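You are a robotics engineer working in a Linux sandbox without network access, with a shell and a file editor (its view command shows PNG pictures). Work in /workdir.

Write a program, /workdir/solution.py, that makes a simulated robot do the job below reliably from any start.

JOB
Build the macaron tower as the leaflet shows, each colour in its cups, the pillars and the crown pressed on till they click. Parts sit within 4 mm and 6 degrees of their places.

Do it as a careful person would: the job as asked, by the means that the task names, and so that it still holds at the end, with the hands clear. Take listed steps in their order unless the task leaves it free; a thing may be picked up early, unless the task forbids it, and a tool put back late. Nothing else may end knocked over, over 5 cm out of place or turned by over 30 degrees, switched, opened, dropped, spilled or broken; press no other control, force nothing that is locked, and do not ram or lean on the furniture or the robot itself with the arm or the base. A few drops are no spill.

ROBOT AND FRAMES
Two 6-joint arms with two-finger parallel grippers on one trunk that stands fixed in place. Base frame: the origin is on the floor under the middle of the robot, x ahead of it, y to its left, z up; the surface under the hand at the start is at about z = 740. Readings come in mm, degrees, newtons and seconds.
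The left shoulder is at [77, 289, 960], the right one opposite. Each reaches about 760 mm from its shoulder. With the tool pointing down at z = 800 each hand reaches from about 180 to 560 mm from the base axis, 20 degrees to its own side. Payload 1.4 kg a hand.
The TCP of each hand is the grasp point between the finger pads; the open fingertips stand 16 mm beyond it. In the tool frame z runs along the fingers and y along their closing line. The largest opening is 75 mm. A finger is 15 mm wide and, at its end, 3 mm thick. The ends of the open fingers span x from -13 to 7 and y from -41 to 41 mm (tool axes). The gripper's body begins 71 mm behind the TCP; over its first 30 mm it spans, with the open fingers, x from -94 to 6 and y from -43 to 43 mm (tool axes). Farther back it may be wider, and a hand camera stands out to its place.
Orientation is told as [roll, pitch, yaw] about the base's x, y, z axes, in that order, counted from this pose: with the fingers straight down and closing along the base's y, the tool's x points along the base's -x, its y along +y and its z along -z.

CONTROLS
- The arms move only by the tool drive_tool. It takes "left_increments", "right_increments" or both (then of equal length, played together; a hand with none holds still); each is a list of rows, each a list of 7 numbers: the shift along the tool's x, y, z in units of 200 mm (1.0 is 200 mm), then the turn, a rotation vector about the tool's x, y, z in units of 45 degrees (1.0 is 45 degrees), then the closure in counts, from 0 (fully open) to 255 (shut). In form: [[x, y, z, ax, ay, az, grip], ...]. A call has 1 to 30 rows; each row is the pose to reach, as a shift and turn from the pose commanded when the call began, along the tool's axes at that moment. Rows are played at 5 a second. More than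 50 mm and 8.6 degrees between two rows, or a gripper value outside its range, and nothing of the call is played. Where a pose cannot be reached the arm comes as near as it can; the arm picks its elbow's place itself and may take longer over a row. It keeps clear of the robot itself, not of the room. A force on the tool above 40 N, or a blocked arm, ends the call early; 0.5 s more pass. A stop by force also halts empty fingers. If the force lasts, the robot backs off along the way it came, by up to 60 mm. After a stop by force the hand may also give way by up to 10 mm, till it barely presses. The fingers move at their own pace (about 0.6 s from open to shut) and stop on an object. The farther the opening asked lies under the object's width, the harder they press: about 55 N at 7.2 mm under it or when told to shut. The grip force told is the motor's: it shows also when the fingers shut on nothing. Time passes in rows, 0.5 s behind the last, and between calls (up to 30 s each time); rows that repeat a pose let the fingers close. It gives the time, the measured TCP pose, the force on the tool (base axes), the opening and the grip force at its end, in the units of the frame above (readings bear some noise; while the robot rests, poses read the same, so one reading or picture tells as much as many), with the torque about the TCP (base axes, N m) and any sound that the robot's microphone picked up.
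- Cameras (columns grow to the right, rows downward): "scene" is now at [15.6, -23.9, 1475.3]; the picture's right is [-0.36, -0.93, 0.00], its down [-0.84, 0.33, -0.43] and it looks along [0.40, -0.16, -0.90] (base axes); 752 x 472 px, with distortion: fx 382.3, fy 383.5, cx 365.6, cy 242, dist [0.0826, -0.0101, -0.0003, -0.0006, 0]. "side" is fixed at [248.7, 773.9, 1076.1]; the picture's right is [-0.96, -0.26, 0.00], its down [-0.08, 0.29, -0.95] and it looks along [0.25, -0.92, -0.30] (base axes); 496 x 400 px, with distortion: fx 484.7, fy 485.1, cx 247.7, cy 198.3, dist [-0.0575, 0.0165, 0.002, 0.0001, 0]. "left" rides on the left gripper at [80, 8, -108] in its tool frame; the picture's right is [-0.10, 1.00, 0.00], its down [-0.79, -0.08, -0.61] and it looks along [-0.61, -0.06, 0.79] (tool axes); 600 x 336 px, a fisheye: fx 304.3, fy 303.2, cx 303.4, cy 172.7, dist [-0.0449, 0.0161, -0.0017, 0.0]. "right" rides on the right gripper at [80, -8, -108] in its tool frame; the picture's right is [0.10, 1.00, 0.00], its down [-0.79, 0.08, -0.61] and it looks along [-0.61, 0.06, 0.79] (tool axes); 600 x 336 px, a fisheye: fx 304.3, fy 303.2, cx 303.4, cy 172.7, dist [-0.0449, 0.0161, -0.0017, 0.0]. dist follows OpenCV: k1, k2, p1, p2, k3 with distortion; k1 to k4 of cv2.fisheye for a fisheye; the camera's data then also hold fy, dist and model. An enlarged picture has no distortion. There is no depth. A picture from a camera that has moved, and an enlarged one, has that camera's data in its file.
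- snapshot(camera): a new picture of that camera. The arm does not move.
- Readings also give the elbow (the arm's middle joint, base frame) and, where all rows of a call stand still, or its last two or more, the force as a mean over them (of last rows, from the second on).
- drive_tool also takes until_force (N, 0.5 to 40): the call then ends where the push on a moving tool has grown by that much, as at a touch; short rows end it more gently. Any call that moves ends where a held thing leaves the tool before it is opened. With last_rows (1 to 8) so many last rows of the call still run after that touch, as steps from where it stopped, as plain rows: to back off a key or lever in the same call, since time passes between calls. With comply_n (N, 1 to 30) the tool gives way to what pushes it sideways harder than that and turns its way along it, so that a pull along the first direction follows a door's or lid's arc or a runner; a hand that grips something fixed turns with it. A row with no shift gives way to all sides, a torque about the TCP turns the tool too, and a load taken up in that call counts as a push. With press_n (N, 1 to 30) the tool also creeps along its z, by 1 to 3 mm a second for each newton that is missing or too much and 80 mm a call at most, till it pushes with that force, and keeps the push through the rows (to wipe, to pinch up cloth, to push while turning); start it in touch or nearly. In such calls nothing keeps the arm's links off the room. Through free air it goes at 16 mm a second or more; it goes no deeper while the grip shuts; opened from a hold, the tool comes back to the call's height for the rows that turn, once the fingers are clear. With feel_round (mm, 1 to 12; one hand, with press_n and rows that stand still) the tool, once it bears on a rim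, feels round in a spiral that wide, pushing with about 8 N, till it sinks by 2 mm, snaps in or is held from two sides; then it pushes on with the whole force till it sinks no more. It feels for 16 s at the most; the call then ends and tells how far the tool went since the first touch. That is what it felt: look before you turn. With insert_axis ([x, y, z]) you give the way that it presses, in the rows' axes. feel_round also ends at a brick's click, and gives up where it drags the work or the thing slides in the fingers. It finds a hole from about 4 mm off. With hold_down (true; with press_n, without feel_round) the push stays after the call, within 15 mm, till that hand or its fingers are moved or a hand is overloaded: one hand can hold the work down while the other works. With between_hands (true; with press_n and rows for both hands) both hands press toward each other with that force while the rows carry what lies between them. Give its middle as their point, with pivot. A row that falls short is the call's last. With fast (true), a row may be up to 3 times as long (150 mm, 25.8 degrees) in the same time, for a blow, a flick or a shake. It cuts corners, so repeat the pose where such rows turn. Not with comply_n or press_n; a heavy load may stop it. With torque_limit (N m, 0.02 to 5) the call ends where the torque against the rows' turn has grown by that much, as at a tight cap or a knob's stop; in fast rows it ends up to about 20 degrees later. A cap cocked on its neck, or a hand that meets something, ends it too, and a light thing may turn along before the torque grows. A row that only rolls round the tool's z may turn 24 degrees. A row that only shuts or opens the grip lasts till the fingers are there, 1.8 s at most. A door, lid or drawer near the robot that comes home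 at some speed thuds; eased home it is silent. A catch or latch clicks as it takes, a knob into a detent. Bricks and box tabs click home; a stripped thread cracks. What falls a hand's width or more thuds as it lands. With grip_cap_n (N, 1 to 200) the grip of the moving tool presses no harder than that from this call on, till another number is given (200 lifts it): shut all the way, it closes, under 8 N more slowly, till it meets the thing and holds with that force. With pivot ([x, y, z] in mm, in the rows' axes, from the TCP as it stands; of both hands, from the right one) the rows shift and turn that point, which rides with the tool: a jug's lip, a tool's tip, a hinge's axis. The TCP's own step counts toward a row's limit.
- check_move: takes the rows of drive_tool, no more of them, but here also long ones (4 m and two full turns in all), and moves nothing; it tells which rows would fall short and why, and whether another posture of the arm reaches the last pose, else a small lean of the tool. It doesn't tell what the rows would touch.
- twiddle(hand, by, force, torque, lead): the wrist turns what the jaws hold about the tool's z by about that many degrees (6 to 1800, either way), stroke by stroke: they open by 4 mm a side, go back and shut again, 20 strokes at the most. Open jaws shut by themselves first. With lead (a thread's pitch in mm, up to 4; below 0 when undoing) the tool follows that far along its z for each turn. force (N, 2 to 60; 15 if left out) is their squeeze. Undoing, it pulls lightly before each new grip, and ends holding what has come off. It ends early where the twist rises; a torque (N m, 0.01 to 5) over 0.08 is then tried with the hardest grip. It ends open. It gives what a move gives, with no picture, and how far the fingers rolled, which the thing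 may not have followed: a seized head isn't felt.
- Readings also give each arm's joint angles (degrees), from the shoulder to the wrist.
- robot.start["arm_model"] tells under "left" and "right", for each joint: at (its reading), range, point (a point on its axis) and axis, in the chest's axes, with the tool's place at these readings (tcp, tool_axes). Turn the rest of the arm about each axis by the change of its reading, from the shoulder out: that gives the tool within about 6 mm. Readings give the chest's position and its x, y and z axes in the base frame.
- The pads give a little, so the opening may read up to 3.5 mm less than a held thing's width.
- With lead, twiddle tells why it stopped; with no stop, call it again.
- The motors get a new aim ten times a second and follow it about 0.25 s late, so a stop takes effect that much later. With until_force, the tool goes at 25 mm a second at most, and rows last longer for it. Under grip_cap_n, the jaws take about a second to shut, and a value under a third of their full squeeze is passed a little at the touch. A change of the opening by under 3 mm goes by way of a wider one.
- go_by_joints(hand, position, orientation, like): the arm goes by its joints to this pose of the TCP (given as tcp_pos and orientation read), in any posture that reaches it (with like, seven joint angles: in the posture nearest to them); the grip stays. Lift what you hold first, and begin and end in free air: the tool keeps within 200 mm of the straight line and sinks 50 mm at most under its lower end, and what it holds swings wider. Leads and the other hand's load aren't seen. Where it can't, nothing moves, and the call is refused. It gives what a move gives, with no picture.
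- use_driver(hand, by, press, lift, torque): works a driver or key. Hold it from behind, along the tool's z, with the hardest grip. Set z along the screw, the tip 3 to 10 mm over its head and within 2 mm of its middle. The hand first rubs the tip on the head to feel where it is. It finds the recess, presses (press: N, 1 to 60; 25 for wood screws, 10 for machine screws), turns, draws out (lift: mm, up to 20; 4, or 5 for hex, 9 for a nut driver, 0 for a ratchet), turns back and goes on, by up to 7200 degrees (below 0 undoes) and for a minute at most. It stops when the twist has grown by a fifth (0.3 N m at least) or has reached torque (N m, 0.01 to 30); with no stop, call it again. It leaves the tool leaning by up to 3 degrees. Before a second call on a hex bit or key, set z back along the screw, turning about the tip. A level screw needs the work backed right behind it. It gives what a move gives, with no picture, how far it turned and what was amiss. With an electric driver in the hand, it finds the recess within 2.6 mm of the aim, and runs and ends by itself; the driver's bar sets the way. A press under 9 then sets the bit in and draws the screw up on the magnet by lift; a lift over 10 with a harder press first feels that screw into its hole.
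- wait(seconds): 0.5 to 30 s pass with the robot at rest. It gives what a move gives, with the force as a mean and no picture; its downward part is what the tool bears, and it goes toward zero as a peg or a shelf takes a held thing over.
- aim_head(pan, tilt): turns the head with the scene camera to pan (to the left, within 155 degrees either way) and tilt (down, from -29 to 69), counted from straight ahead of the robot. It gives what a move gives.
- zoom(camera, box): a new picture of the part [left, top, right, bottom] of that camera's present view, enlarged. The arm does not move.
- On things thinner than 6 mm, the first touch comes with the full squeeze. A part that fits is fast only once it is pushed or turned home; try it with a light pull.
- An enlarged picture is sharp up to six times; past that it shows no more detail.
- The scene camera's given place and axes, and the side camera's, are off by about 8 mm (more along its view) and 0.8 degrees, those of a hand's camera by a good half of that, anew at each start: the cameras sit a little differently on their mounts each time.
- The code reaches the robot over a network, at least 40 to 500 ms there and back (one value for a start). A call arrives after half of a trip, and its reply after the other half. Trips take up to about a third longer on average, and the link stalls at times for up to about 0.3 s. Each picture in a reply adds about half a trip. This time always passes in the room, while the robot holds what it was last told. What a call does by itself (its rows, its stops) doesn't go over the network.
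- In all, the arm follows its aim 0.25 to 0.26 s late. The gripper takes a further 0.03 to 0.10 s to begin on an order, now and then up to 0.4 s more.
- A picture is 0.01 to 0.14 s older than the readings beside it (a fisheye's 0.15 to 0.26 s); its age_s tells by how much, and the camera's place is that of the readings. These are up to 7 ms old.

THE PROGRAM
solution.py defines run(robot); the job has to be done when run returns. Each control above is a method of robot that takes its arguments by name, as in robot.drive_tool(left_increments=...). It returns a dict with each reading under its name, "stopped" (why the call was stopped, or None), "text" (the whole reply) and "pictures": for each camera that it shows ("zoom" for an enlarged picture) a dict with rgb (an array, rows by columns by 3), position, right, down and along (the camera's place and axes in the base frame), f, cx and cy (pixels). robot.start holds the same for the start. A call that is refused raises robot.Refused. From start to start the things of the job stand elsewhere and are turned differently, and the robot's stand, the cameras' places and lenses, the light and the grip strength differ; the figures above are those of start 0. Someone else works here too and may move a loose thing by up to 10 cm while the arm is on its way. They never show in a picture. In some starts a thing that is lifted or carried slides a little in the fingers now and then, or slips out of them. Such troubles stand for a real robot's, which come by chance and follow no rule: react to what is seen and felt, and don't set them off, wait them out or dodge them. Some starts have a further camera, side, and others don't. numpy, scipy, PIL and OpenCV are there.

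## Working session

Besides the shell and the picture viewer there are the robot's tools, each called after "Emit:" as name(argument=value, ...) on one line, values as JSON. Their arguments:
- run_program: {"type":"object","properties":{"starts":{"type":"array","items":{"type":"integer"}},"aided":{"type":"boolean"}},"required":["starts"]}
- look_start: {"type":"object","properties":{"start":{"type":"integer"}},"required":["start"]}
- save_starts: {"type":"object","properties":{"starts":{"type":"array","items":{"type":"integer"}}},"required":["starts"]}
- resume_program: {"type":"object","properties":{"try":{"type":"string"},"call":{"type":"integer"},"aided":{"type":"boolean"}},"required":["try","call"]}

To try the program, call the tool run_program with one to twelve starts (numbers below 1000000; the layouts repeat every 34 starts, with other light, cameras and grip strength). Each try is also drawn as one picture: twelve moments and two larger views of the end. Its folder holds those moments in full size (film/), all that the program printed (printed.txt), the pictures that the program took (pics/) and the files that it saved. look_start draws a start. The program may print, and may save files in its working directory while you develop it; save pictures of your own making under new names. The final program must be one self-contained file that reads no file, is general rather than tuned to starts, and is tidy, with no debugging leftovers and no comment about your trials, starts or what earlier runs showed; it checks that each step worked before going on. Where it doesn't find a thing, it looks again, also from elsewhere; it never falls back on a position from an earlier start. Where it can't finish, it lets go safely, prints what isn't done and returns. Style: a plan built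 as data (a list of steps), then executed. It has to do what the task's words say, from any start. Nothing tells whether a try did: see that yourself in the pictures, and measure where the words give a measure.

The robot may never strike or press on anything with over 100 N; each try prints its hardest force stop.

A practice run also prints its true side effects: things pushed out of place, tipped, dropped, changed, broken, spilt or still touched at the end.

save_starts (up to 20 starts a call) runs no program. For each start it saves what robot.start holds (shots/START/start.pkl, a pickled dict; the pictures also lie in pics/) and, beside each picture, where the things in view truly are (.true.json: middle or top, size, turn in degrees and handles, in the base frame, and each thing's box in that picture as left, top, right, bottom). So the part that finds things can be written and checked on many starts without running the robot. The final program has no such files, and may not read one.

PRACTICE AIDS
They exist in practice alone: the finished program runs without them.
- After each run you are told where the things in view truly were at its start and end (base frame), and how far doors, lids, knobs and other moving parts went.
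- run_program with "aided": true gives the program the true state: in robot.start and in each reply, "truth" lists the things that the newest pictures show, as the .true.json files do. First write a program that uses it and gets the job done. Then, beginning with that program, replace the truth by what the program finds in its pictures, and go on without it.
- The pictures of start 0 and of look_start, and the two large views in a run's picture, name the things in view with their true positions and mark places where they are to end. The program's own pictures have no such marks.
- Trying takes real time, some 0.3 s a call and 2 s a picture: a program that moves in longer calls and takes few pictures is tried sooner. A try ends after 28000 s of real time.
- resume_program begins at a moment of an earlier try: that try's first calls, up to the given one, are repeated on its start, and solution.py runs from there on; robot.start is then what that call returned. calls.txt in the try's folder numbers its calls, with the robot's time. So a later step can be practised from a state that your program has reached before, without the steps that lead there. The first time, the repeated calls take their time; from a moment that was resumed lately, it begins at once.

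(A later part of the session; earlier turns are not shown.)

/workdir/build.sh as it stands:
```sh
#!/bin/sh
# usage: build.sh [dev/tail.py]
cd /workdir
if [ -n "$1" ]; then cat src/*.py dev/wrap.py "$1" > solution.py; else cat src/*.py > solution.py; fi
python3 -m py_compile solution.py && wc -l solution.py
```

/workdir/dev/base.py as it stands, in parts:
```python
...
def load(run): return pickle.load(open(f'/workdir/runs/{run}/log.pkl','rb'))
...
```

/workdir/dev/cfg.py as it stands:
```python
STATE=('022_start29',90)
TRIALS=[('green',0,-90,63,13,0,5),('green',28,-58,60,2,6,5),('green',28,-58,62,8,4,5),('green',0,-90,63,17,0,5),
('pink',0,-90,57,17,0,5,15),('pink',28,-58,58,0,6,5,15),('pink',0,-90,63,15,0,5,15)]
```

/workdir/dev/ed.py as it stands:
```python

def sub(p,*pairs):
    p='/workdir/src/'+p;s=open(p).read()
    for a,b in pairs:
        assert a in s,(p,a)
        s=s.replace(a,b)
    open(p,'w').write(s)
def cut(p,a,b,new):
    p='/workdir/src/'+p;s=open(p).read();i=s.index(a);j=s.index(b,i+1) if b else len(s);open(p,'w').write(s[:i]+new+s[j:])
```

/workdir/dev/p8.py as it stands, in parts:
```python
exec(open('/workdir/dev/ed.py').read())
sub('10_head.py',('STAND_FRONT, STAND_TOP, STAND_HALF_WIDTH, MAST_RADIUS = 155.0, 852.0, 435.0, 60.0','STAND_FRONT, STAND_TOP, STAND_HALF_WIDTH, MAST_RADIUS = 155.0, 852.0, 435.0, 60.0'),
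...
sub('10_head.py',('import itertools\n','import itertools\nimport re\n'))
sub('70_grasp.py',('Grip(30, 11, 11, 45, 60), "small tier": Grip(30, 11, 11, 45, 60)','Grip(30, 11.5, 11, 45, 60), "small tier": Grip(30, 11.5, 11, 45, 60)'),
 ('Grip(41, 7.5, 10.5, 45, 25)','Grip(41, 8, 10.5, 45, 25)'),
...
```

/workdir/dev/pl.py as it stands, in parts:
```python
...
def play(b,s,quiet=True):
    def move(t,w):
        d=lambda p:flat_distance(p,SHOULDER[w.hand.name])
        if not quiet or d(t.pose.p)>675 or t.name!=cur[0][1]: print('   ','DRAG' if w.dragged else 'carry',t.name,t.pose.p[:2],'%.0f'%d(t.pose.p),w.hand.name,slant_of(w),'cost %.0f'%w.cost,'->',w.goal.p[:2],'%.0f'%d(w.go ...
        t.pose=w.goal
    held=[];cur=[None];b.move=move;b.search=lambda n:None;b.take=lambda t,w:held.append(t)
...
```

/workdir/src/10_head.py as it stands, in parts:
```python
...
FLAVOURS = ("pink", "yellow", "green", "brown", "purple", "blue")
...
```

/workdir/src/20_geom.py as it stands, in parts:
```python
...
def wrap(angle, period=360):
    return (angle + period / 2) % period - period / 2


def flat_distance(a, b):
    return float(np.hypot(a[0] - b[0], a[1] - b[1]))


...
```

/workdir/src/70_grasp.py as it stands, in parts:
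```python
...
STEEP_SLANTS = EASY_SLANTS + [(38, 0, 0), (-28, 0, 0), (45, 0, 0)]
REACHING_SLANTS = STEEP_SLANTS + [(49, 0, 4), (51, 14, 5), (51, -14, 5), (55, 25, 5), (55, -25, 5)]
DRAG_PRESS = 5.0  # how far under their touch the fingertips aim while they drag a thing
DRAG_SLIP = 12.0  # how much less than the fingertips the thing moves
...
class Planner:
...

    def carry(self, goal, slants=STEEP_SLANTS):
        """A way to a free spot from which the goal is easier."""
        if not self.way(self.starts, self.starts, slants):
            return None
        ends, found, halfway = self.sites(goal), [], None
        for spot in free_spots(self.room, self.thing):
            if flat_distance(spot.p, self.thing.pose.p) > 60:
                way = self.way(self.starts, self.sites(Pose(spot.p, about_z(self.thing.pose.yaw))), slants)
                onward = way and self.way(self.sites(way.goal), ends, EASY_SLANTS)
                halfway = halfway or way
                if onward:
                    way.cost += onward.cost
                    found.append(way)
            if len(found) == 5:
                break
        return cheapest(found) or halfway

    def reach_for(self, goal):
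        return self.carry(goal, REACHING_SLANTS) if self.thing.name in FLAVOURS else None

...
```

```bash
cd /workdir && sed -i 's/^        t.pose=w.goal$/        t.pose=w.goal.shifted(-DRAG_SLIP*unit(w.goal.p-t.pose.p)) if w.dragged else w.goal/' dev/pl.py && ls runs | grep "^02[01]" | tr '\n' ' '; nproc; free -g | head -2; for r in 022_start6:328 022_start11:384 022_start16:107 022_start24:111 022_start27:369 022_start29:90; do (timeout 550 python3 dev/pl.py $r > dev/pl_$r.txt 2>&1 &) ; done; sleep 100; cat dev/pl_022*.txt
```

```text
020_start0 020_start1 020_start2 020_start31 020_start4 020_start8 021_start11 021_start12 021_start16 021_start17 021_start21 021_start23 021_start24 021_start3 021_start4 021_start5 021_start6 021_start7 2
               total        used        free      shared  buff/cache   available
Mem:               3           0           3           0           0           3
022_start11:384
    DRAG green [750. 120.] 713 left lean 57 tilt -57 cost 2 -> [746. 148.] 703
    DRAG green [748. 136.] 707 left lean 57 tilt -57 cost 2 -> [744. 164.] 698
    carry green [746. 152.] 702 left lean 51 tilt -11 cost 26 -> [355. -64.] 469
    DRAG brown [774. 189.] 723 left lean 57 tilt 57 cost 3 -> [746. 193.] 695
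    DRAG brown [758. 191.] 707 left lean 57 tilt -57 cost 2 -> [736. 208.] 682
    DRAG brown [746. 201.] 693 left lean 50 tilt -50 cost 2 -> [746. 229.] 689
    DRAG brown [746. 217.] 691 left lean 50 tilt -50 cost 2 -> [746. 245.] 688
    DRAG brown [746. 233.] 689 left lean 50 tilt -50 cost 1 -> [721. 247.] 664
    DRAG small tier [ 731. -616.] 742 right lean 50 tilt 50 cost 4 -> [ 683. -596.] 690
    DRAG small tier [ 694. -601.] 702 right lean 42 tilt 42 cost 3 -> [ 646. -581.] 650
    45 s
022_start16:107
    DRAG pink [765. 159.] 719 left lean 57 tilt 57 cost 9 -> [741. 173.] 693
    DRAG pink [751. 167.] 704 left lean 50 tilt 50 cost 3 -> [732. 187.] 681
    DRAG pink [740. 179.] 691 left lean 50 tilt -50 cost 2 -> [736. 207.] 683
    DRAG pink [738. 195.] 686 left lean 42 tilt 42 cost 2 -> [738. 223.] 682
    DRAG pink [738. 211.] 684 left lean 42 tilt 42 cost 2 -> [738. 239.] 681
    DRAG pink [738. 227.] 682 left lean 42 tilt -42 cost 2 -> [738. 255.] 680
    carry pink [738. 243.] 680 left lean 49 tilt 0 cost 17 -> [327.  -8.] 408
    carry small tier [ 655. -624.] 678 right lean 45 tilt 0 cost 22 -> [ 439. -484.] 421
    51 s
022_start24:111
    DRAG pink [735.  54.] 719 left lean 50 tilt 50 cost 6 -> [732.  81.] 706
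    DRAG pink [733.  69.] 712 left lean 50 tilt 50 cost 4 -> [730.  97.] 700
    DRAG pink [731.  85.] 705 left lean 50 tilt 50 cost 3 -> [728. 113.] 693
    DRAG pink [729. 101.] 698 left lean 50 tilt -50 cost 2 -> [729. 129.] 691
    DRAG pink [729. 117.] 694 left lean 50 tilt 50 cost 2 -> [729. 145.] 687
    DRAG pink [729. 133.] 690 left lean 50 tilt 50 cost 2 -> [729. 161.] 683
    DRAG pink [729. 149.] 686 left lean 50 tilt 50 cost 2 -> [729. 177.] 680
    DRAG pink [729. 165.] 683 left lean 50 tilt 50 cost 2 -> [729. 193.] 678
    DRAG pink [729. 181.] 680 left lean 50 tilt 50 cost 2 -> [729. 209.] 675
    DRAG pink [729. 197.] 677 left lean 50 tilt -50 cost 2 -> [726. 221.] 671
    50 s
022_start27:369
    DRAG small tier [ 642. -729.] 723 right lean 57 tilt 57 cost 4 -> [ 605. -692.] 671
    DRAG small tier [ 613. -701.] 683 right lean 42 tilt 42 cost 3 -> [ 588. -675.] 648
    DRAG purple [758. -33.] 747 right lean 63 tilt 63 cost 8 -> [736. -16.] 733
    DRAG purple [745. -23.] 739 right lean 63 tilt 63 cost 7 -> [723. -40.] 712
    DRAG purple [732. -33.] 724 right lean 63 tilt -63 cost 4 -> [710. -50.] 697
    DRAG purple [720. -42.] 708 right lean 57 tilt 57 cost 2 -> [698. -59.] 681
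    DRAG purple [707. -52.] 693 right lean 57 tilt -57 cost 2 -> [703. -80.] 680
    DRAG purple [705. -68.] 685 right lean 57 tilt -57 cost 2 -> [701. -96.] 673
    DRAG purple [703. -84.] 678 right lean 57 tilt -57 cost 2 -> [ 703. -112.] 670
    24 s
022_start29:90
    DRAG pink [769. 289.] 709 left lean 50 tilt 50 cost 3 -> [741. 289.] 681
    DRAG pink [753. 289.] 693 left lean 50 tilt 50 cost 2 -> [729. 289.] 669
    carry pink [741. 289.] 681 left lean 49 tilt 0 cost 14 -> [ 355. -232.] 608
    DRAG green [776. 140.] 734 left lean 63 tilt -63 cost 7 -> [750. 151.] 706
    DRAG green [761. 146.] 718 left lean 57 tilt -57 cost 3 -> [735. 157.] 690
    DRAG green [746. 152.] 702 left lean 50 tilt -50 cost 2 -> [732. 171.] 684
    DRAG green [739. 162.] 693 left lean 50 tilt -50 cost 2 -> [739. 190.] 688
    DRAG green [739. 178.] 690 left lean 50 tilt 50 cost 1 -> [739. 206.] 686
    DRAG green [739. 194.] 687 left lean 50 tilt 50 cost 1 -> [739. 222.] 684
    DRAG green [739. 210.] 685 left lean 50 tilt 50 cost 1 -> [739. 238.] 682
    DRAG green [739. 226.] 683 left lean 42 tilt 42 cost 1 -> [739. 254.] 681
    carry green [739. 242.] 682 left lean 49 tilt 0 cost 13 -> [383.  20.] 427
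    51 s
022_start6:328
    DRAG brown [759. 149.] 715 left lean 57 tilt -57 cost 3 -> [732. 156.] 687
    DRAG brown [744. 153.] 699 left lean 50 tilt -50 cost 2 -> [727. 170.] 679
    DRAG brown [735. 162.] 689 left lean 50 tilt -50 cost 2 -> [735. 190.] 684
    DRAG brown [735. 178.] 686 left lean 50 tilt -50 cost 2 -> [735. 206.] 682
    DRAG brown [735. 194.] 684 left lean 50 tilt -50 cost 2 -> [735. 222.] 680
    DRAG brown [735. 210.] 681 left lean 50 tilt 50 cost 1 -> [732. 233.] 675
    carry brown [734. 221.] 678 left lean 45 tilt 0 cost 16 -> [383.  -8.] 446
    32 s
```

```bash
cd /workdir && cat > dev/x.py <<'EOF'
exec(open('/workdir/dev/ed.py').read())
sub('70_grasp.py',
("""REACHING_SLANTS = STEEP_SLANTS + [(49, 0, 4), (51, 14, 5), (51, -14, 5), (55, 25, 5), (55, -25, 5)]
""","""FAR_SLANTS = STEEP_SLANTS + [(49, 0, 4)]
UTMOST_SLANTS = [(51, 14, 5), (51, -14, 5), (55, 25, 5), (55, -25, 5)]
"""),
("""    def carry(self, goal, slants=STEEP_SLANTS):
        \"\"\"A way to a free spot from which the goal is easier.\"\"\"
""","""    def carry(self, goal, slants=None):
        \"\"\"A way to a free spot from which the goal is easier.\"\"\"
        slants = slants or (FAR_SLANTS if self.thing.name in FLAVOURS else STEEP_SLANTS)
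"""),("self.carry(goal, REACHING_SLANTS)","self.carry(goal, UTMOST_SLANTS)"))
EOF
python3 dev/x.py; (timeout 550 python3 dev/pl.py 022_start24:111 022_start27:369 021_start21 021_start12 > dev/pl_a.txt 2>&1 &) ; timeout 550 python3 dev/pl.py 021_start23 021_start17 021_start4 022_start16:107 > dev/pl_b.txt 2>&1; sleep 10; cat dev/pl_a.txt dev/pl_b.txt
```

```text
Traceback (most recent call last):
  File "/workdir/dev/pl.py", line 21, in <module>
    run,_,c=a.partition(':');b,s=builder(run,int(c) if c else None);t=time.time();print(a);play(b,s);print('    %.0f s'%(time.time()-t),flush=True)
                                 ~~~~~~~^^^^^^^^^^^^^^^^^^^^^^^^^^^
  File "<string>", line 5, in builder
FileNotFoundError: [Errno 2] No such file or directory: '/workdir/runs/021_start23/states.pkl'
```

```bash
cd /workdir && cat dev/d12.py; python3 dev/d12.py 024_start29 2>&1 | tail -20
```

```text
# per placement: true-model of the load at line-up; hand's miss; measured and true offset after release (camera-side, sideways, up)
exec(open('/workdir/dev/base.py').read());include('see');include('d4')
def placements(run):
    lines=[l for l in open(f'/workdir/runs/{run}/notes.txt').read().split('\n') if l.startswith('[')]
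    num=lambda l:int(l[1:l.index(']')])
    for i,l in enumerate(lines):
        if 'VERDICT' in l and l.split()[2] in FLAVOURS and l.split()[2]!='blue':
            back=lines[:i][::-1];g=lambda key:next(x for x in back if x.split()[1]==key)
            if 'VERDICT' in lines[i-2] or any('UNTW' in x for x in back[:12]): continue
            yield num(g('load')),num(g('jaw')),num(l),PLAN[int(g('STEP').split()[2])],l
def true_off(b,e,step):
    T=things(e);D=[x for x in T if step[2].split()[0] in x['name']]
    if not D: return None,None
    D=D[0];d=np.r_[D['centre'][:2],D['foot_top_z'][0]];deck=b.room.deck;sh=deck.shape
    yaw=deck.pose.yaw+wrap(D['yaw']-deck.pose.yaw,360/len(sh.cups)/(2 if deck.name=='small tier' else 1))
    c=d+toward(yaw+step[3])*sh.cup_circle+UP*(sh.floor+13)
    M=min((x for x in T if step[1] in x['name']),key=lambda x:np.linalg.norm(np.array(x['centre'])-c))
    return np.array(M['centre'])-c,M
if __name__=='__main__':
  A=[];B=[]
  for run in sys.argv[1:]:
    for cl,cj,cv,step,l in placements(run):
        b,v,e=state_at(run,cl-1);h=v.hand;z=View(unpack(pic(_L[run][0][cl])),h);h.look=lambda box=None:z
        b.sight_load(v);sight_tower(b.room,v);R=about_z(heading(v.tool.R[:,0]));r=rel(b,e,h.load,0);tilt=h.load.pose.tilt
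        place=place_for(step,b.room);rd=h.readings;rd.update({k:x for k,x in _L[run][0][cj-1]['r'].items() if k.startswith(h.name)});miss=(h.pose@h.hold).p-place.p
        b2,v2,e2=state_at(run,cv);t,M=true_off(b2,_L[run][0][cv-1],step);m=np.array(l.split('[')[2].split(']')[0].split(),float)
        if r is None or t is None or np.abs(r).max()>9: continue
        A.append(r@R);B.append((m-t)@R)
        print(run[9:],cl,h.name[0],step[1][:3],step[2][:1],'lean%3.0f'%np.degrees(np.arcsin(v.tool.R[2,0])),'t%2.0f'%tilt,'bias',r@R,'miss',miss@R,'true',t@R,'meas',(m@R)[:2],l.split()[-1],'h%.1f'%(M['foot_top_z'][1]-M['foot_top_z'][0]))
  print('bias',np.mean(A,0),np.std(A,0),'meas-true',np.mean(B,0),np.std(B,0))
29 25 r pin b lean-30 t 2 bias [ 1.7  0.6  0.7] miss [-2.4  1.9 -0.1] true [-1.0  0.6  0.0] meas [-2.0 -0.0] 68 h28.0
29 54 l yel b lean-29 t 1 bias [ 0.9  0.8  0.4] miss [-2.5 -0.1  0.0] true [-1.4 -0.0  1.0] meas [-1.4 -0.1] 38 h29.0
29 108 r pin b lean  0 t 0 bias [-1.0 -0.2 -2.2] miss [-0.5 -0.1  1.9] true [ 0.1 -0.1  0.0] meas [ 0.1 -0.3] 63 h27.0
29 129 l yel b lean-28 t 2 bias [ 0.5  0.6 -1.0] miss [-0.0  0.1 -0.3] true [-1.3  0.1  1.0] meas [-3.2 -0.3] 33 h29.0
29 163 r yel b lean -0 t 1 bias [ 0.7 -0.8 -1.5] miss [-2.0 -0.4  1.8] true [-0.9 -1.0  0.0] meas [-2.7 -0.4] 31 h28.0
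29 178 r yel b lean -0 t 0 bias [ 0.7 -0.4 -1.0] miss [-0.3 -0.9  1.0] true [-0.9 -0.0  0.0] meas [-2.0  0.4] 29 h27.0
29 252 r gre l lean-20 t 1 bias [ 1.0  0.3 -0.3] miss [-0.0 -0.0  1.7] true [-1.0 -0.2  0.0] meas [-0.8 -0.3] 55 h26.0
29 269 r bro l lean-30 t 1 bias [ 2.1  0.9  1.4] miss [ 0.3  0.5  2.7] true [ 0.4 -0.1  0.0] meas [ 0.1 -0.6] 37 h26.0
bias [ 0.8  0.2 -0.5] [ 0.8  0.6  1.1] meas-true [-0.7 -0.1 -0.2] [ 0.8  0.4  0.4]
```

```bash
cd /workdir && sleep 45; cat dev/pl_a.txt | head -40; cat dev/c3.py | head -30; python3 dev/see.py 024_start29 138 170 185 119
```

```text
022_start24:111
    DRAG pink [735.  54.] 719 left lean 50 tilt 50 cost 6 -> [732.  81.] 706
    DRAG pink [733.  69.] 712 left lean 50 tilt 50 cost 4 -> [730.  97.] 700
    DRAG pink [731.  85.] 705 left lean 50 tilt 50 cost 3 -> [728. 113.] 693
    DRAG pink [729. 101.] 698 left lean 50 tilt -50 cost 2 -> [729. 129.] 691
    DRAG pink [729. 117.] 694 left lean 50 tilt 50 cost 2 -> [729. 145.] 687
    DRAG pink [729. 133.] 690 left lean 50 tilt 50 cost 2 -> [729. 161.] 683
    carry pink [729. 149.] 686 left lean 49 tilt 0 cost 27 -> [ 327. -176.] 546
    16 s
022_start27:369
    DRAG small tier [ 642. -729.] 723 right lean 57 tilt 57 cost 4 -> [ 605. -692.] 671
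    DRAG small tier [ 613. -701.] 683 right lean 42 tilt 42 cost 3 -> [ 588. -675.] 648
    DRAG purple [758. -33.] 747 right lean 63 tilt 63 cost 8 -> [736. -16.] 733
    DRAG purple [745. -23.] 739 right lean 63 tilt 63 cost 7 -> [723. -40.] 712
    DRAG purple [732. -33.] 724 right lean 63 tilt -63 cost 4 -> [710. -50.] 697
    DRAG purple [720. -42.] 708 right lean 57 tilt 57 cost 2 -> [698. -59.] 681
    carry purple [707. -52.] 693 right lean 49 tilt 0 cost 13 -> [411. -64.] 423
    6 s
Traceback (most recent call last):
  File "/workdir/dev/pl.py", line 21, in <module>
    run,_,c=a.partition(':');b,s=builder(run,int(c) if c else None);t=time.time();print(a);play(b,s);print('    %.0f s'%(time.time()-t),flush=True)
                                 ~~~~~~~^^^^^^^^^^^^^^^^^^^^^^^^^^^
  File "<string>", line 5, in builder
FileNotFoundError: [Errno 2] No such file or directory: '/workdir/runs/021_start21/states.pkl'
exec(open('/workdir/dev/base.py').read());include('see')
def zoomed(run,c,size=370,half=45):
    b,v,e=state_at(run,c);room=b.room;h=v.hand
    t=h.load or min(room.things,key=lambda t:np.linalg.norm(t.pose.p-v.tool.p+50*UP))
    P=t.pose.at(UP*13);im=crop(v,P,half,size);u=v.project(P);k=half*v.scale(P);f=size/(2*k)
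    pts,N,o,vis,sh,_=trace_edges(v,t.pieces(),room.around(t.pose.p,[t]),3*v.scale(P))
    for p,n,oo,a,s in zip(v.project(pts),N,o,vis,sh):
        w=(p-u)*f+size/2;cv2.circle(im,tuple(w.astype(int)),1,(0,0,255) if a else (128,128,128),-1)
        if s: cv2.circle(im,tuple((w+n*oo*f).astype(int)),2,(0,255,0),-1)
    cv2.putText(im,f'{run[-7:]} {c}',(5,18),0,.55,(0,255,255),1);return im
if __name__=='__main__':
    ims=[]
    for a in sys.argv[1:]:
        if '_' in a: run=a
        else: ims.append(zoomed(run,int(a)))
    sheet(ims,min(4,len(ims)))
```

View /workdir/dev/t.png

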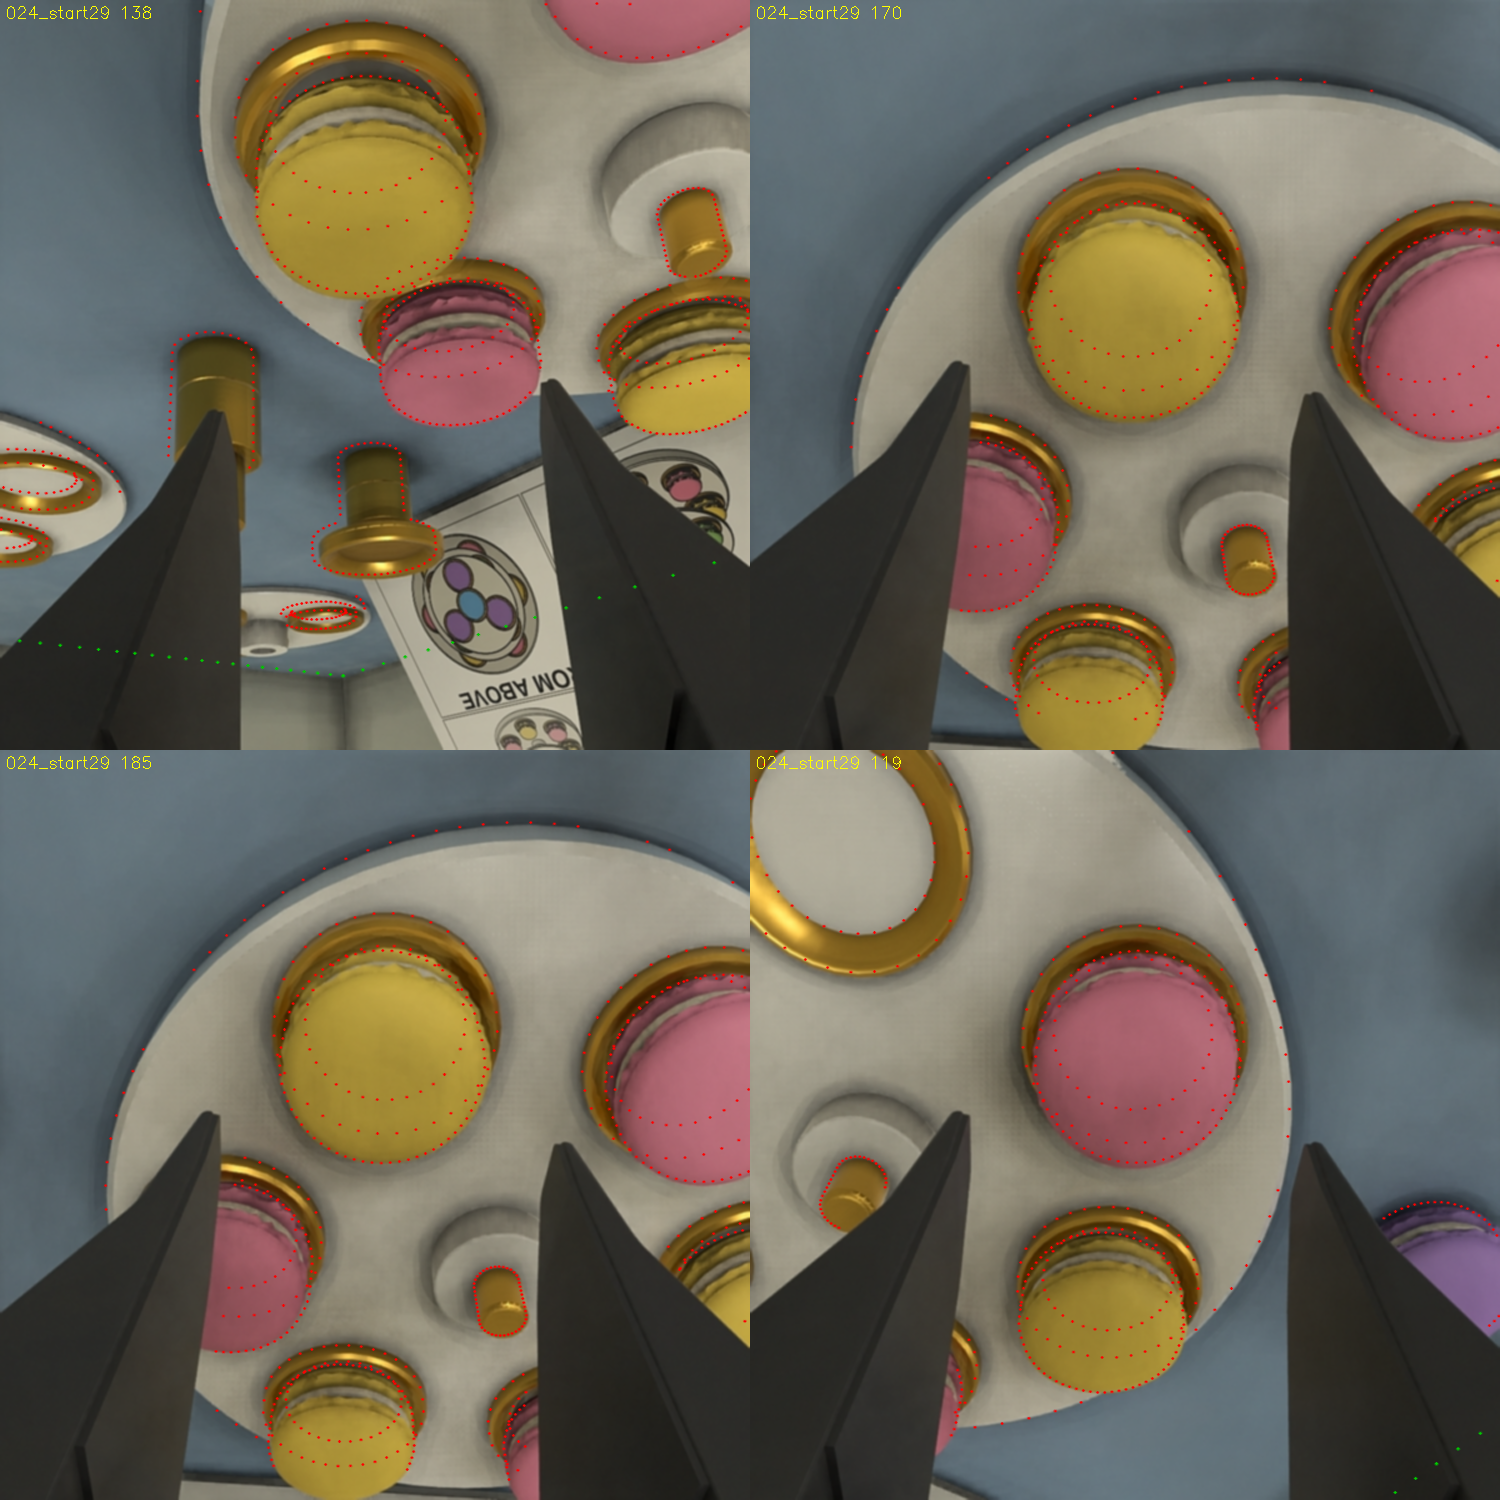

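```bash
cd /workdir && python3 - <<'EOF'
exec(open('/workdir/dev/base.py').read())
L=load('024_start29')
for c in (43,62,118,137,169,184):
    T=L[c]['r']['truth'];T=T['things'] if isinstance(T,dict) else T
    print(c,[(x['name'][:3],x['centre'],x['tilt'],x['foot_top_z']) for x in T if 'maca' in x['name'] and x['centre'][2]>765])
print([x for x in T if 'yel' in x['name']][0])
EOF
python3 dev/d12.py 022_start0 022_start6 022_start11 022_start27 2>&1 | tail -48
```

```text
43 [('pin', [581.0, -77.0, 771.0], 2, [757.0, 785.0]), ('yel', [578.0, -146.0, 771.0], 3, [757.0, 786.0]), ('pin', [521.0, -178.0, 771.0], 0, [758.0, 784.0])]
62 [('pin', [581.0, -77.0, 771.0], 2, [757.0, 785.0]), ('yel', [579.0, -146.0, 771.0], 3, [757.0, 785.0]), ('pin', [521.0, -179.0, 771.0], 0, [758.0, 784.0]), ('yel', [522.0, -44.0, 772.0], 3, [757.0, 786.0])]
118 [('pin', [581.0, -77.0, 771.0], 2, [757.0, 785.0]), ('yel', [579.0, -146.0, 771.0], 2, [757.0, 785.0]), ('pin', [521.0, -179.0, 771.0], 0, [758.0, 784.0]), ('pin', [462.0, -77.0, 771.0], 1, [758.0, 785.0]), ('yel', [522.0, -44.0, 771.0], 3, [758.0, 785.0])]
137 [('pin', [581.0, -77.0, 771.0], 2, [757.0, 785.0]), ('yel', [579.0, -146.0, 771.0], 2, [757.0, 785.0]), ('pin', [521.0, -179.0, 771.0], 0, [758.0, 784.0]), ('yel', [463.0, -146.0, 772.0], 4, [757.0, 786.0]), ('pin', [462.0, -77.0, 771.0], 1, [758.0, 785.0]), ('yel', [522.0, -44.0, 771.0], 3, [758.0, 785.0])]
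169 [('pin', [581.0, -77.0, 771.0], 2, [758.0, 785.0]), ('yel', [579.0, -146.0, 771.0], 2, [758.0, 785.0]), ('pin', [521.0, -179.0, 771.0], 0, [758.0, 784.0]), ('yel', [463.0, -144.0, 771.0], 2, [757.0, 785.0]), ('pin', [462.0, -77.0, 771.0], 1, [758.0, 784.0]), ('yel', [522.0, -44.0, 771.0], 2, [758.0, 785.0])]
184 [('pin', [581.0, -77.0, 771.0], 2, [758.0, 785.0]), ('yel', [579.0, -146.0, 771.0], 2, [758.0, 785.0]), ('pin', [521.0, -179.0, 771.0], 0, [758.0, 784.0]), ('yel', [463.0, -145.0, 771.0], 1, [758.0, 785.0]), ('pin', [462.0, -77.0, 771.0], 0, [758.0, 784.0]), ('yel', [522.0, -44.0, 771.0], 2, [758.0, 785.0])]
{'name': 'yellow display macaron', 'centre': [579.0, -146.0, 771.0], 'size': [41.0, 40.0, 26.0], 'yaw': -83.0, 'tilt': 2, 'foot_top_z': [758.0, 785.0]}
0 56 r pin b lean  0 t 0 bias [ 0.9  0.3 -0.3] miss [ 0.2 -0.2  1.9] true [ 1.4 -0.2  0.0] meas [ 0.6 -0.4] 60 h29.0
0 102 r yel b lean  0 t 0 bias [ 0.9 -0.3  0.2] miss [ 0.6  0.3  1.5] true [ 2.2  0.4  1.0] meas [ 1.0  0.0] 26 h29.0
0 117 r pin b lean-20 t 1 bias [ 1.8 -0.8  1.7] miss [-0.6 -1.0  2.5] true [ 1.8 -0.0  1.0] meas [ 0.6  0.3] 71 h29.0
0 133 r yel b lean -0 t 1 bias [-0.0 -0.2 -1.3] miss [-0.8 -0.5  3.0] true [ 0.0  1.0  0.0] meas [-1.2  0.2] 31 h28.0
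0 151 l pin b lean-30 t 3 bias [-0.6  1.2 -1.3] miss [-1.1 -0.2  3.1] true [-1.8  0.9  1.0] meas [-2.6 -0.2] 52 h29.0
0 171 r pin b lean -0 t 0 bias [ 0.1 -0.2 -1.6] miss [-0.1  0.2  2.0] true [ 0.5  0.9  0.0] meas [-0.6  0.7] 55 h27.0
0 188 l yel b lean-29 t 3 bias [ 0.5  1.3 -1.8] miss [-0.3 -0.3  3.0] true [-1.3  0.0  0.0] meas [-2.9  0.1] 37 h28.0
0 210 r yel b lean -0 t 1 bias [ 0.7  0.3 -0.3] miss [ 1.1 -0.3  1.9] true [ 1.3 -0.6  0.0] meas [ 0.1 -1.2] 29 h29.0
0 264 r gre l lean-20 t 1 bias [ 2.2 -0.2  1.8] miss [ 0.1 -1.1  2.3] true [ 0.6 -0.8  0.0] meas [ 0.1 -0.7] 50 h26.0
0 279 r bro l lean  0 t 1 bias [ 1.8 -0.2  0.9] miss [ 0.4  0.6  1.3] true [ 0.5 -0.5  0.0] meas [-0.4 -0.0] 30 h26.0
0 310 r gre l lean  0 t 1 bias [-0.2 -0.6 -0.6] miss [-0.0  0.6  2.5] true [-0.3 -0.3  0.0] meas [-0.4 -0.1] 58 h26.0
0 342 r bro l lean  0 t 1 bias [ 2.0  0.0  0.7] miss [ 0.5  0.3  2.7] true [ 0.4  0.0  0.0] meas [-0.9 -0.1] 32 h26.0
0 397 r pur s lean-30 t 0 bias [ 3.8  1.4  2.5] miss [ 0.4 -0.9  2.0] true [-0.2  0.5  0.0] meas [-0.7  0.4] 59 h26.0
0 438 r pur s lean  0 t 0 bias [ 0.6  0.5  2.4] miss [-0.5 -0.0  3.7] true [-0.5  1.3  0.0] meas [-0.5  0.4] 68 h26.0
0 471 r pur s lean -0 t 0 bias [ 2.0 -0.8 -0.0] miss [ 0.3 -0.1  1.5] true [ 0.8 -1.0  0.0] meas [-0.2 -0.7] 60 h26.0
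6 80 r pin b lean -0 t 1 bias [ 0.8  0.0 -1.2] miss [ 0.2  0.2  1.5] true [-0.3 -1.0  0.0] meas [-0.7 -0.7] 61 h26.0
6 95 r yel b lean-20 t 1 bias [ 0.6 -0.1  0.7] miss [-2.4  1.4  0.5] true [-1.6  1.0  1.0] meas [-2.2  0.7] 37 h29.0
6 116 r yel b lean-20 t 2 bias [-0.1 -0.6  0.7] miss [-0.2 -0.5  3.0] true [-0.1 -0.7  0.0] meas [-0.0 -0.3] 32 h26.0
6 152 r pin b lean-30 t 1 bias [ 0.2  0.5 -0.3] miss [ 0.8  0.1  1.9] true [-0.0 -0.0  0.0] meas [-0.4  0.1] 66 h26.0
6 168 r yel b lean -0 t 0 bias [-1.5  0.3 -1.5] miss [ 0.1 -0.1  3.5] true [-1.5  0.6  1.0] meas [-2.3  0.3] 32 h29.0
6 183 r yel b lean -0 t 0 bias [-1.8  0.3 -0.8] miss [-0.1 -1.2  1.7] true [-0.9 -0.2  0.0] meas [-1.8 -0.4] 32 h28.0
6 201 l pin b lean-20 t 1 bias [ 0.6  1.4 -1.5] miss [-1.0  0.4  3.1] true [-0.8  1.7  1.0] meas [-2.1  1.2] 53 h30.0
6 217 r pin b lean -0 t 0 bias [ 0.6 -0.5 -1.3] miss [ 0.4 -1.0  2.3] true [ 1.1 -0.0  0.0] meas [-0.2 -0.2] 60 h26.0
6 233 l yel b lean-30 t 3 bias [-0.8  1.4 -1.5] miss [-0.4 -0.8  3.5] true [-1.6  1.2  1.0] meas [-2.8  0.4] 35 h29.0
6 249 r yel b lean -0 t 1 bias [-0.2 -0.4 -0.1] miss [-0.0 -1.0  3.1] true [-0.0  0.0  0.0] meas [-0.6 -0.9] 30 h27.0
6 322 r gre l lean-20 t 0 bias [ 0.4  0.0  1.1] miss [ 0.4  0.3  2.0] true [-0.8 -0.4  0.0] meas [-0.8 -0.5] 61 h27.0
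11 73 r pin b lean  0 t 0 bias [-0.1 -0.5 -1.0] miss [ 1.0  0.1  1.4] true [ 0.8 -1.0  0.0] meas [ 0.2 -0.5] 66 h27.0
11 90 r yel b lean-21 t 1 bias [ 0.5 -0.7  1.3] miss [ 0.4  0.7  1.7] true [ 0.5  0.9  1.0] meas [ 0.9  1.1] 33 h29.0
11 111 r pin b lean -0 t 2 bias [-0.9  0.7  0.6] miss [-0.7  2.1  2.7] true [-0.5  3.2  1.0] meas [ 0.3  2.3] 58 h31.0
11 132 r pin b lean -0 t 0 bias [ 1.0  1.6 -0.2] miss [ 0.2 -0.8  3.1] true [ 2.0 -0.6  0.0] meas [ 0.7 -1.2] 68 h28.0
11 152 r yel b lean-20 t 1 bias [ 1.5 -1.0  0.7] miss [ 1.1 -1.1  1.4] true [ 1.0 -0.6  1.0] meas [ 1.1 -0.2] 32 h29.0
11 176 r pin b lean-31 t 0 bias [ 0.3 -0.3 -1.1] miss [-0.6 -0.3  1.9] true [-0.2  0.2  0.0] meas [-1.7  0.2] 52 h27.0
11 208 r yel b lean  0 t 1 bias [-0.4 -0.2 -0.9] miss [ 1.0  0.6  2.6] true [ 0.5  0.0  0.0] meas [-0.1  0.0] 31 h28.0
11 340 r gre l lean -1 t 0 bias [-0.2  0.6 -0.8] miss [-0.3 -0.2  1.2] true [-0.6 -0.9  0.0] meas [-0.8 -1.2] 56 h27.0
11 378 r bro l lean-20 t 1 bias [-0.3  0.2 -0.5] miss [ 0.7 -0.4  1.8] true [-0.5  0.3  0.0] meas [-0.4 -0.2] 38 h26.0
27 55 r pin b lean  0 t 2 bias [ 0.7 -0.2  0.6] miss [ 0.0 -0.0  2.0] true [ 1.1  0.4  0.0] meas [ 0.1 -0.5] 70 h28.0
27 70 r yel b lean -0 t 2 bias [-0.5  1.3 -0.4] miss [-0.2  1.1  1.1] true [ 0.2  1.9  0.0] meas [-0.6  0.3] 29 h28.0
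27 87 r pin b lean -0 t 1 bias [ 0.4  0.8  0.0] miss [ 1.0  0.3  0.9] true [ 0.5  1.9  1.0] meas [ 1.1  0.3] 63 h29.0
27 104 r yel b lean  1 t 0 bias [ 1.0  1.4  0.8] miss [-1.2 -0.3  2.4] true [-0.1  1.1  0.0] meas [ 0.6  0.2] 29 h28.0
27 139 r pin b lean -0 t 0 bias [ 0.2  1.2 -0.6] miss [-0.6  0.6  2.7] true [ 0.9  0.6  0.0] meas [ 0.4 -0.0] 61 h29.0
27 189 r yel b lean -0 t 0 bias [-0.5  0.1 -2.0] miss [ 0.4 -1.0  2.7] true [ 0.0  0.3  0.0] meas [-1.0  0.1] 29 h27.0
27 240 r gre l lean -0 t 1 bias [ 0.4  1.5  0.6] miss [ 0.5  0.5  1.1] true [-0.4 -0.4  0.0] meas [-0.5 -0.3] 61 h26.0
27 302 r bro l lean -0 t 0 bias [ 0.8  0.2  0.2] miss [-0.4 -0.8 -0.1] true [-0.4 -0.4  0.0] meas [-0.5 -0.7] 31 h26.0
27 318 r gre l lean-30 t 1 bias [ 1.2 -0.3  0.7] miss [ 0.1  0.2  1.8] true [-0.5 -0.6  0.0] meas [-0.6 -0.6] 57 h26.0
27 333 r bro l lean  0 t 2 bias [-0.1 -0.3 -0.3] miss [ 0.6 -0.4  1.1] true [-0.6 -0.6  0.0] meas [-1.0 -0.7] 31 h26.0
bias [ 0.4  0.2 -0.1] [ 1.0  0.7  1.1] meas-true [-0.6 -0.3 -0.2] [ 0.6  0.5  0.4]
```

```bash
cd /workdir && cat > dev/fin.py <<'EOF'
# fin.py RUN... : last true state of every placed thing (offset from its cup, tilt), from aided runs
exec(open('/workdir/dev/base.py').read())
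def final(run):
    L=load(run);seen=[]
    for e in L:
        T=e['r'].get('truth') or [];T=T['things'] if isinstance(T,dict) else T
        for x in T:
            old=[y for y in seen if y['name']==x['name'] and (('maca' not in x['name']) or np.linalg.norm(np.array(y['centre'])-x['centre'])<25)]
            for y in old: seen.remove(y)
            seen.append(x)
    g=lambda n:[x for x in seen if n in x['name']]
    B=g('base')[0];out=[];b=np.array(B['centre'][:2])
    for n,z,r,per,a0 in (('base',771,68,60,0),('large',840,52,90,45),('small',898,42,120,30)):
        D=g(n)[0]
        if flat_distance(D['centre'],b)>10: continue
        M=[x for x in g('maca') if abs(x['centre'][2]-z)<4 and abs(flat_distance(x['centre'],b)-r)<7]
        out.append(f"{n} yaw {wrap(D['yaw']-B['yaw'],30 if n!='base' else 60):.0f} t{D['tilt']}: "+' '.join(f"{x['name'][:2]}{x['tilt']}" for x in M))
    return ' | '.join(out)
if __name__=='__main__':
    for r in sys.argv[1:]:
        try: print(r,final(r))
        except Exception as e: print(r,repr(e))
EOF
python3 dev/fin.py $(ls runs | grep "^02[024]")
```

```text
020_start0 base yaw 0 t0: 
020_start1 base yaw 0 t0: pi3 ye3 pi1 ye2 pi1 ye1 | large yaw 0 t0: gr0 br0 gr0 br0 | small yaw 0 t0: pu0 pu0 pu0
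020_start2 base yaw 0 t0: pi1 ye2 pi2 ye0 pi1 ye1 | large yaw 1 t0: gr0 br0 gr0 br0 | small yaw 0 t0: pu0 pu0 pu0
020_start31 base yaw 0 t0: pi0 ye3 pi6 ye2 pi4 ye3 | large yaw 0 t0: gr0 br0 gr0 br0 | small yaw 0 t0: pu0 pu0 pu0
020_start4 base yaw 0 t0: 
020_start8 base yaw 0 t0: pi3 ye4 pi0 ye2 pi3 ye0 | large yaw -6 t0: gr0 br0 gr0 br0
022_start0 base yaw 0 t0: pi2 ye2 pi0 ye2 pi2 ye3 | large yaw 0 t0: gr0 br0 gr0 br0 | small yaw 0 t0: pu0 pu0 pu0
022_start11 base yaw 0 t0: pi0 ye2 pi1 ye3 pi1 ye1 | large yaw 0 t0: gr2 br0
022_start16 base yaw 0 t0: ye2 pi2
022_start24 base yaw 0 t0: pi3 ye3
022_start27 base yaw 0 t0: pi2 ye1 pi1 ye1 pi1 ye1 | large yaw 2 t0: gr0 br0 gr0 br0
022_start29 base yaw 0 t0: ye3 pi0
022_start6 base yaw 0 t0: pi0 ye1 pi0 ye0 pi0 ye1 | large yaw 0 t0: gr1
022_start8 base yaw 0 t0: pi1 ye4 pi2 ye3 pi1
024_start29 base yaw 0 t0: pi2 ye2 pi0 ye1 pi0 ye2 | large yaw -1 t0: br0 gr0
```

```bash
cd /workdir && : > dev/cfg.py && ./build.sh dev/full.py && du -sh runs && df -h /workdir | tail -1
```

```text
2080 solution.py
1.5G	runs
/dev/vda        252G  3.5G   78G   5% /
```

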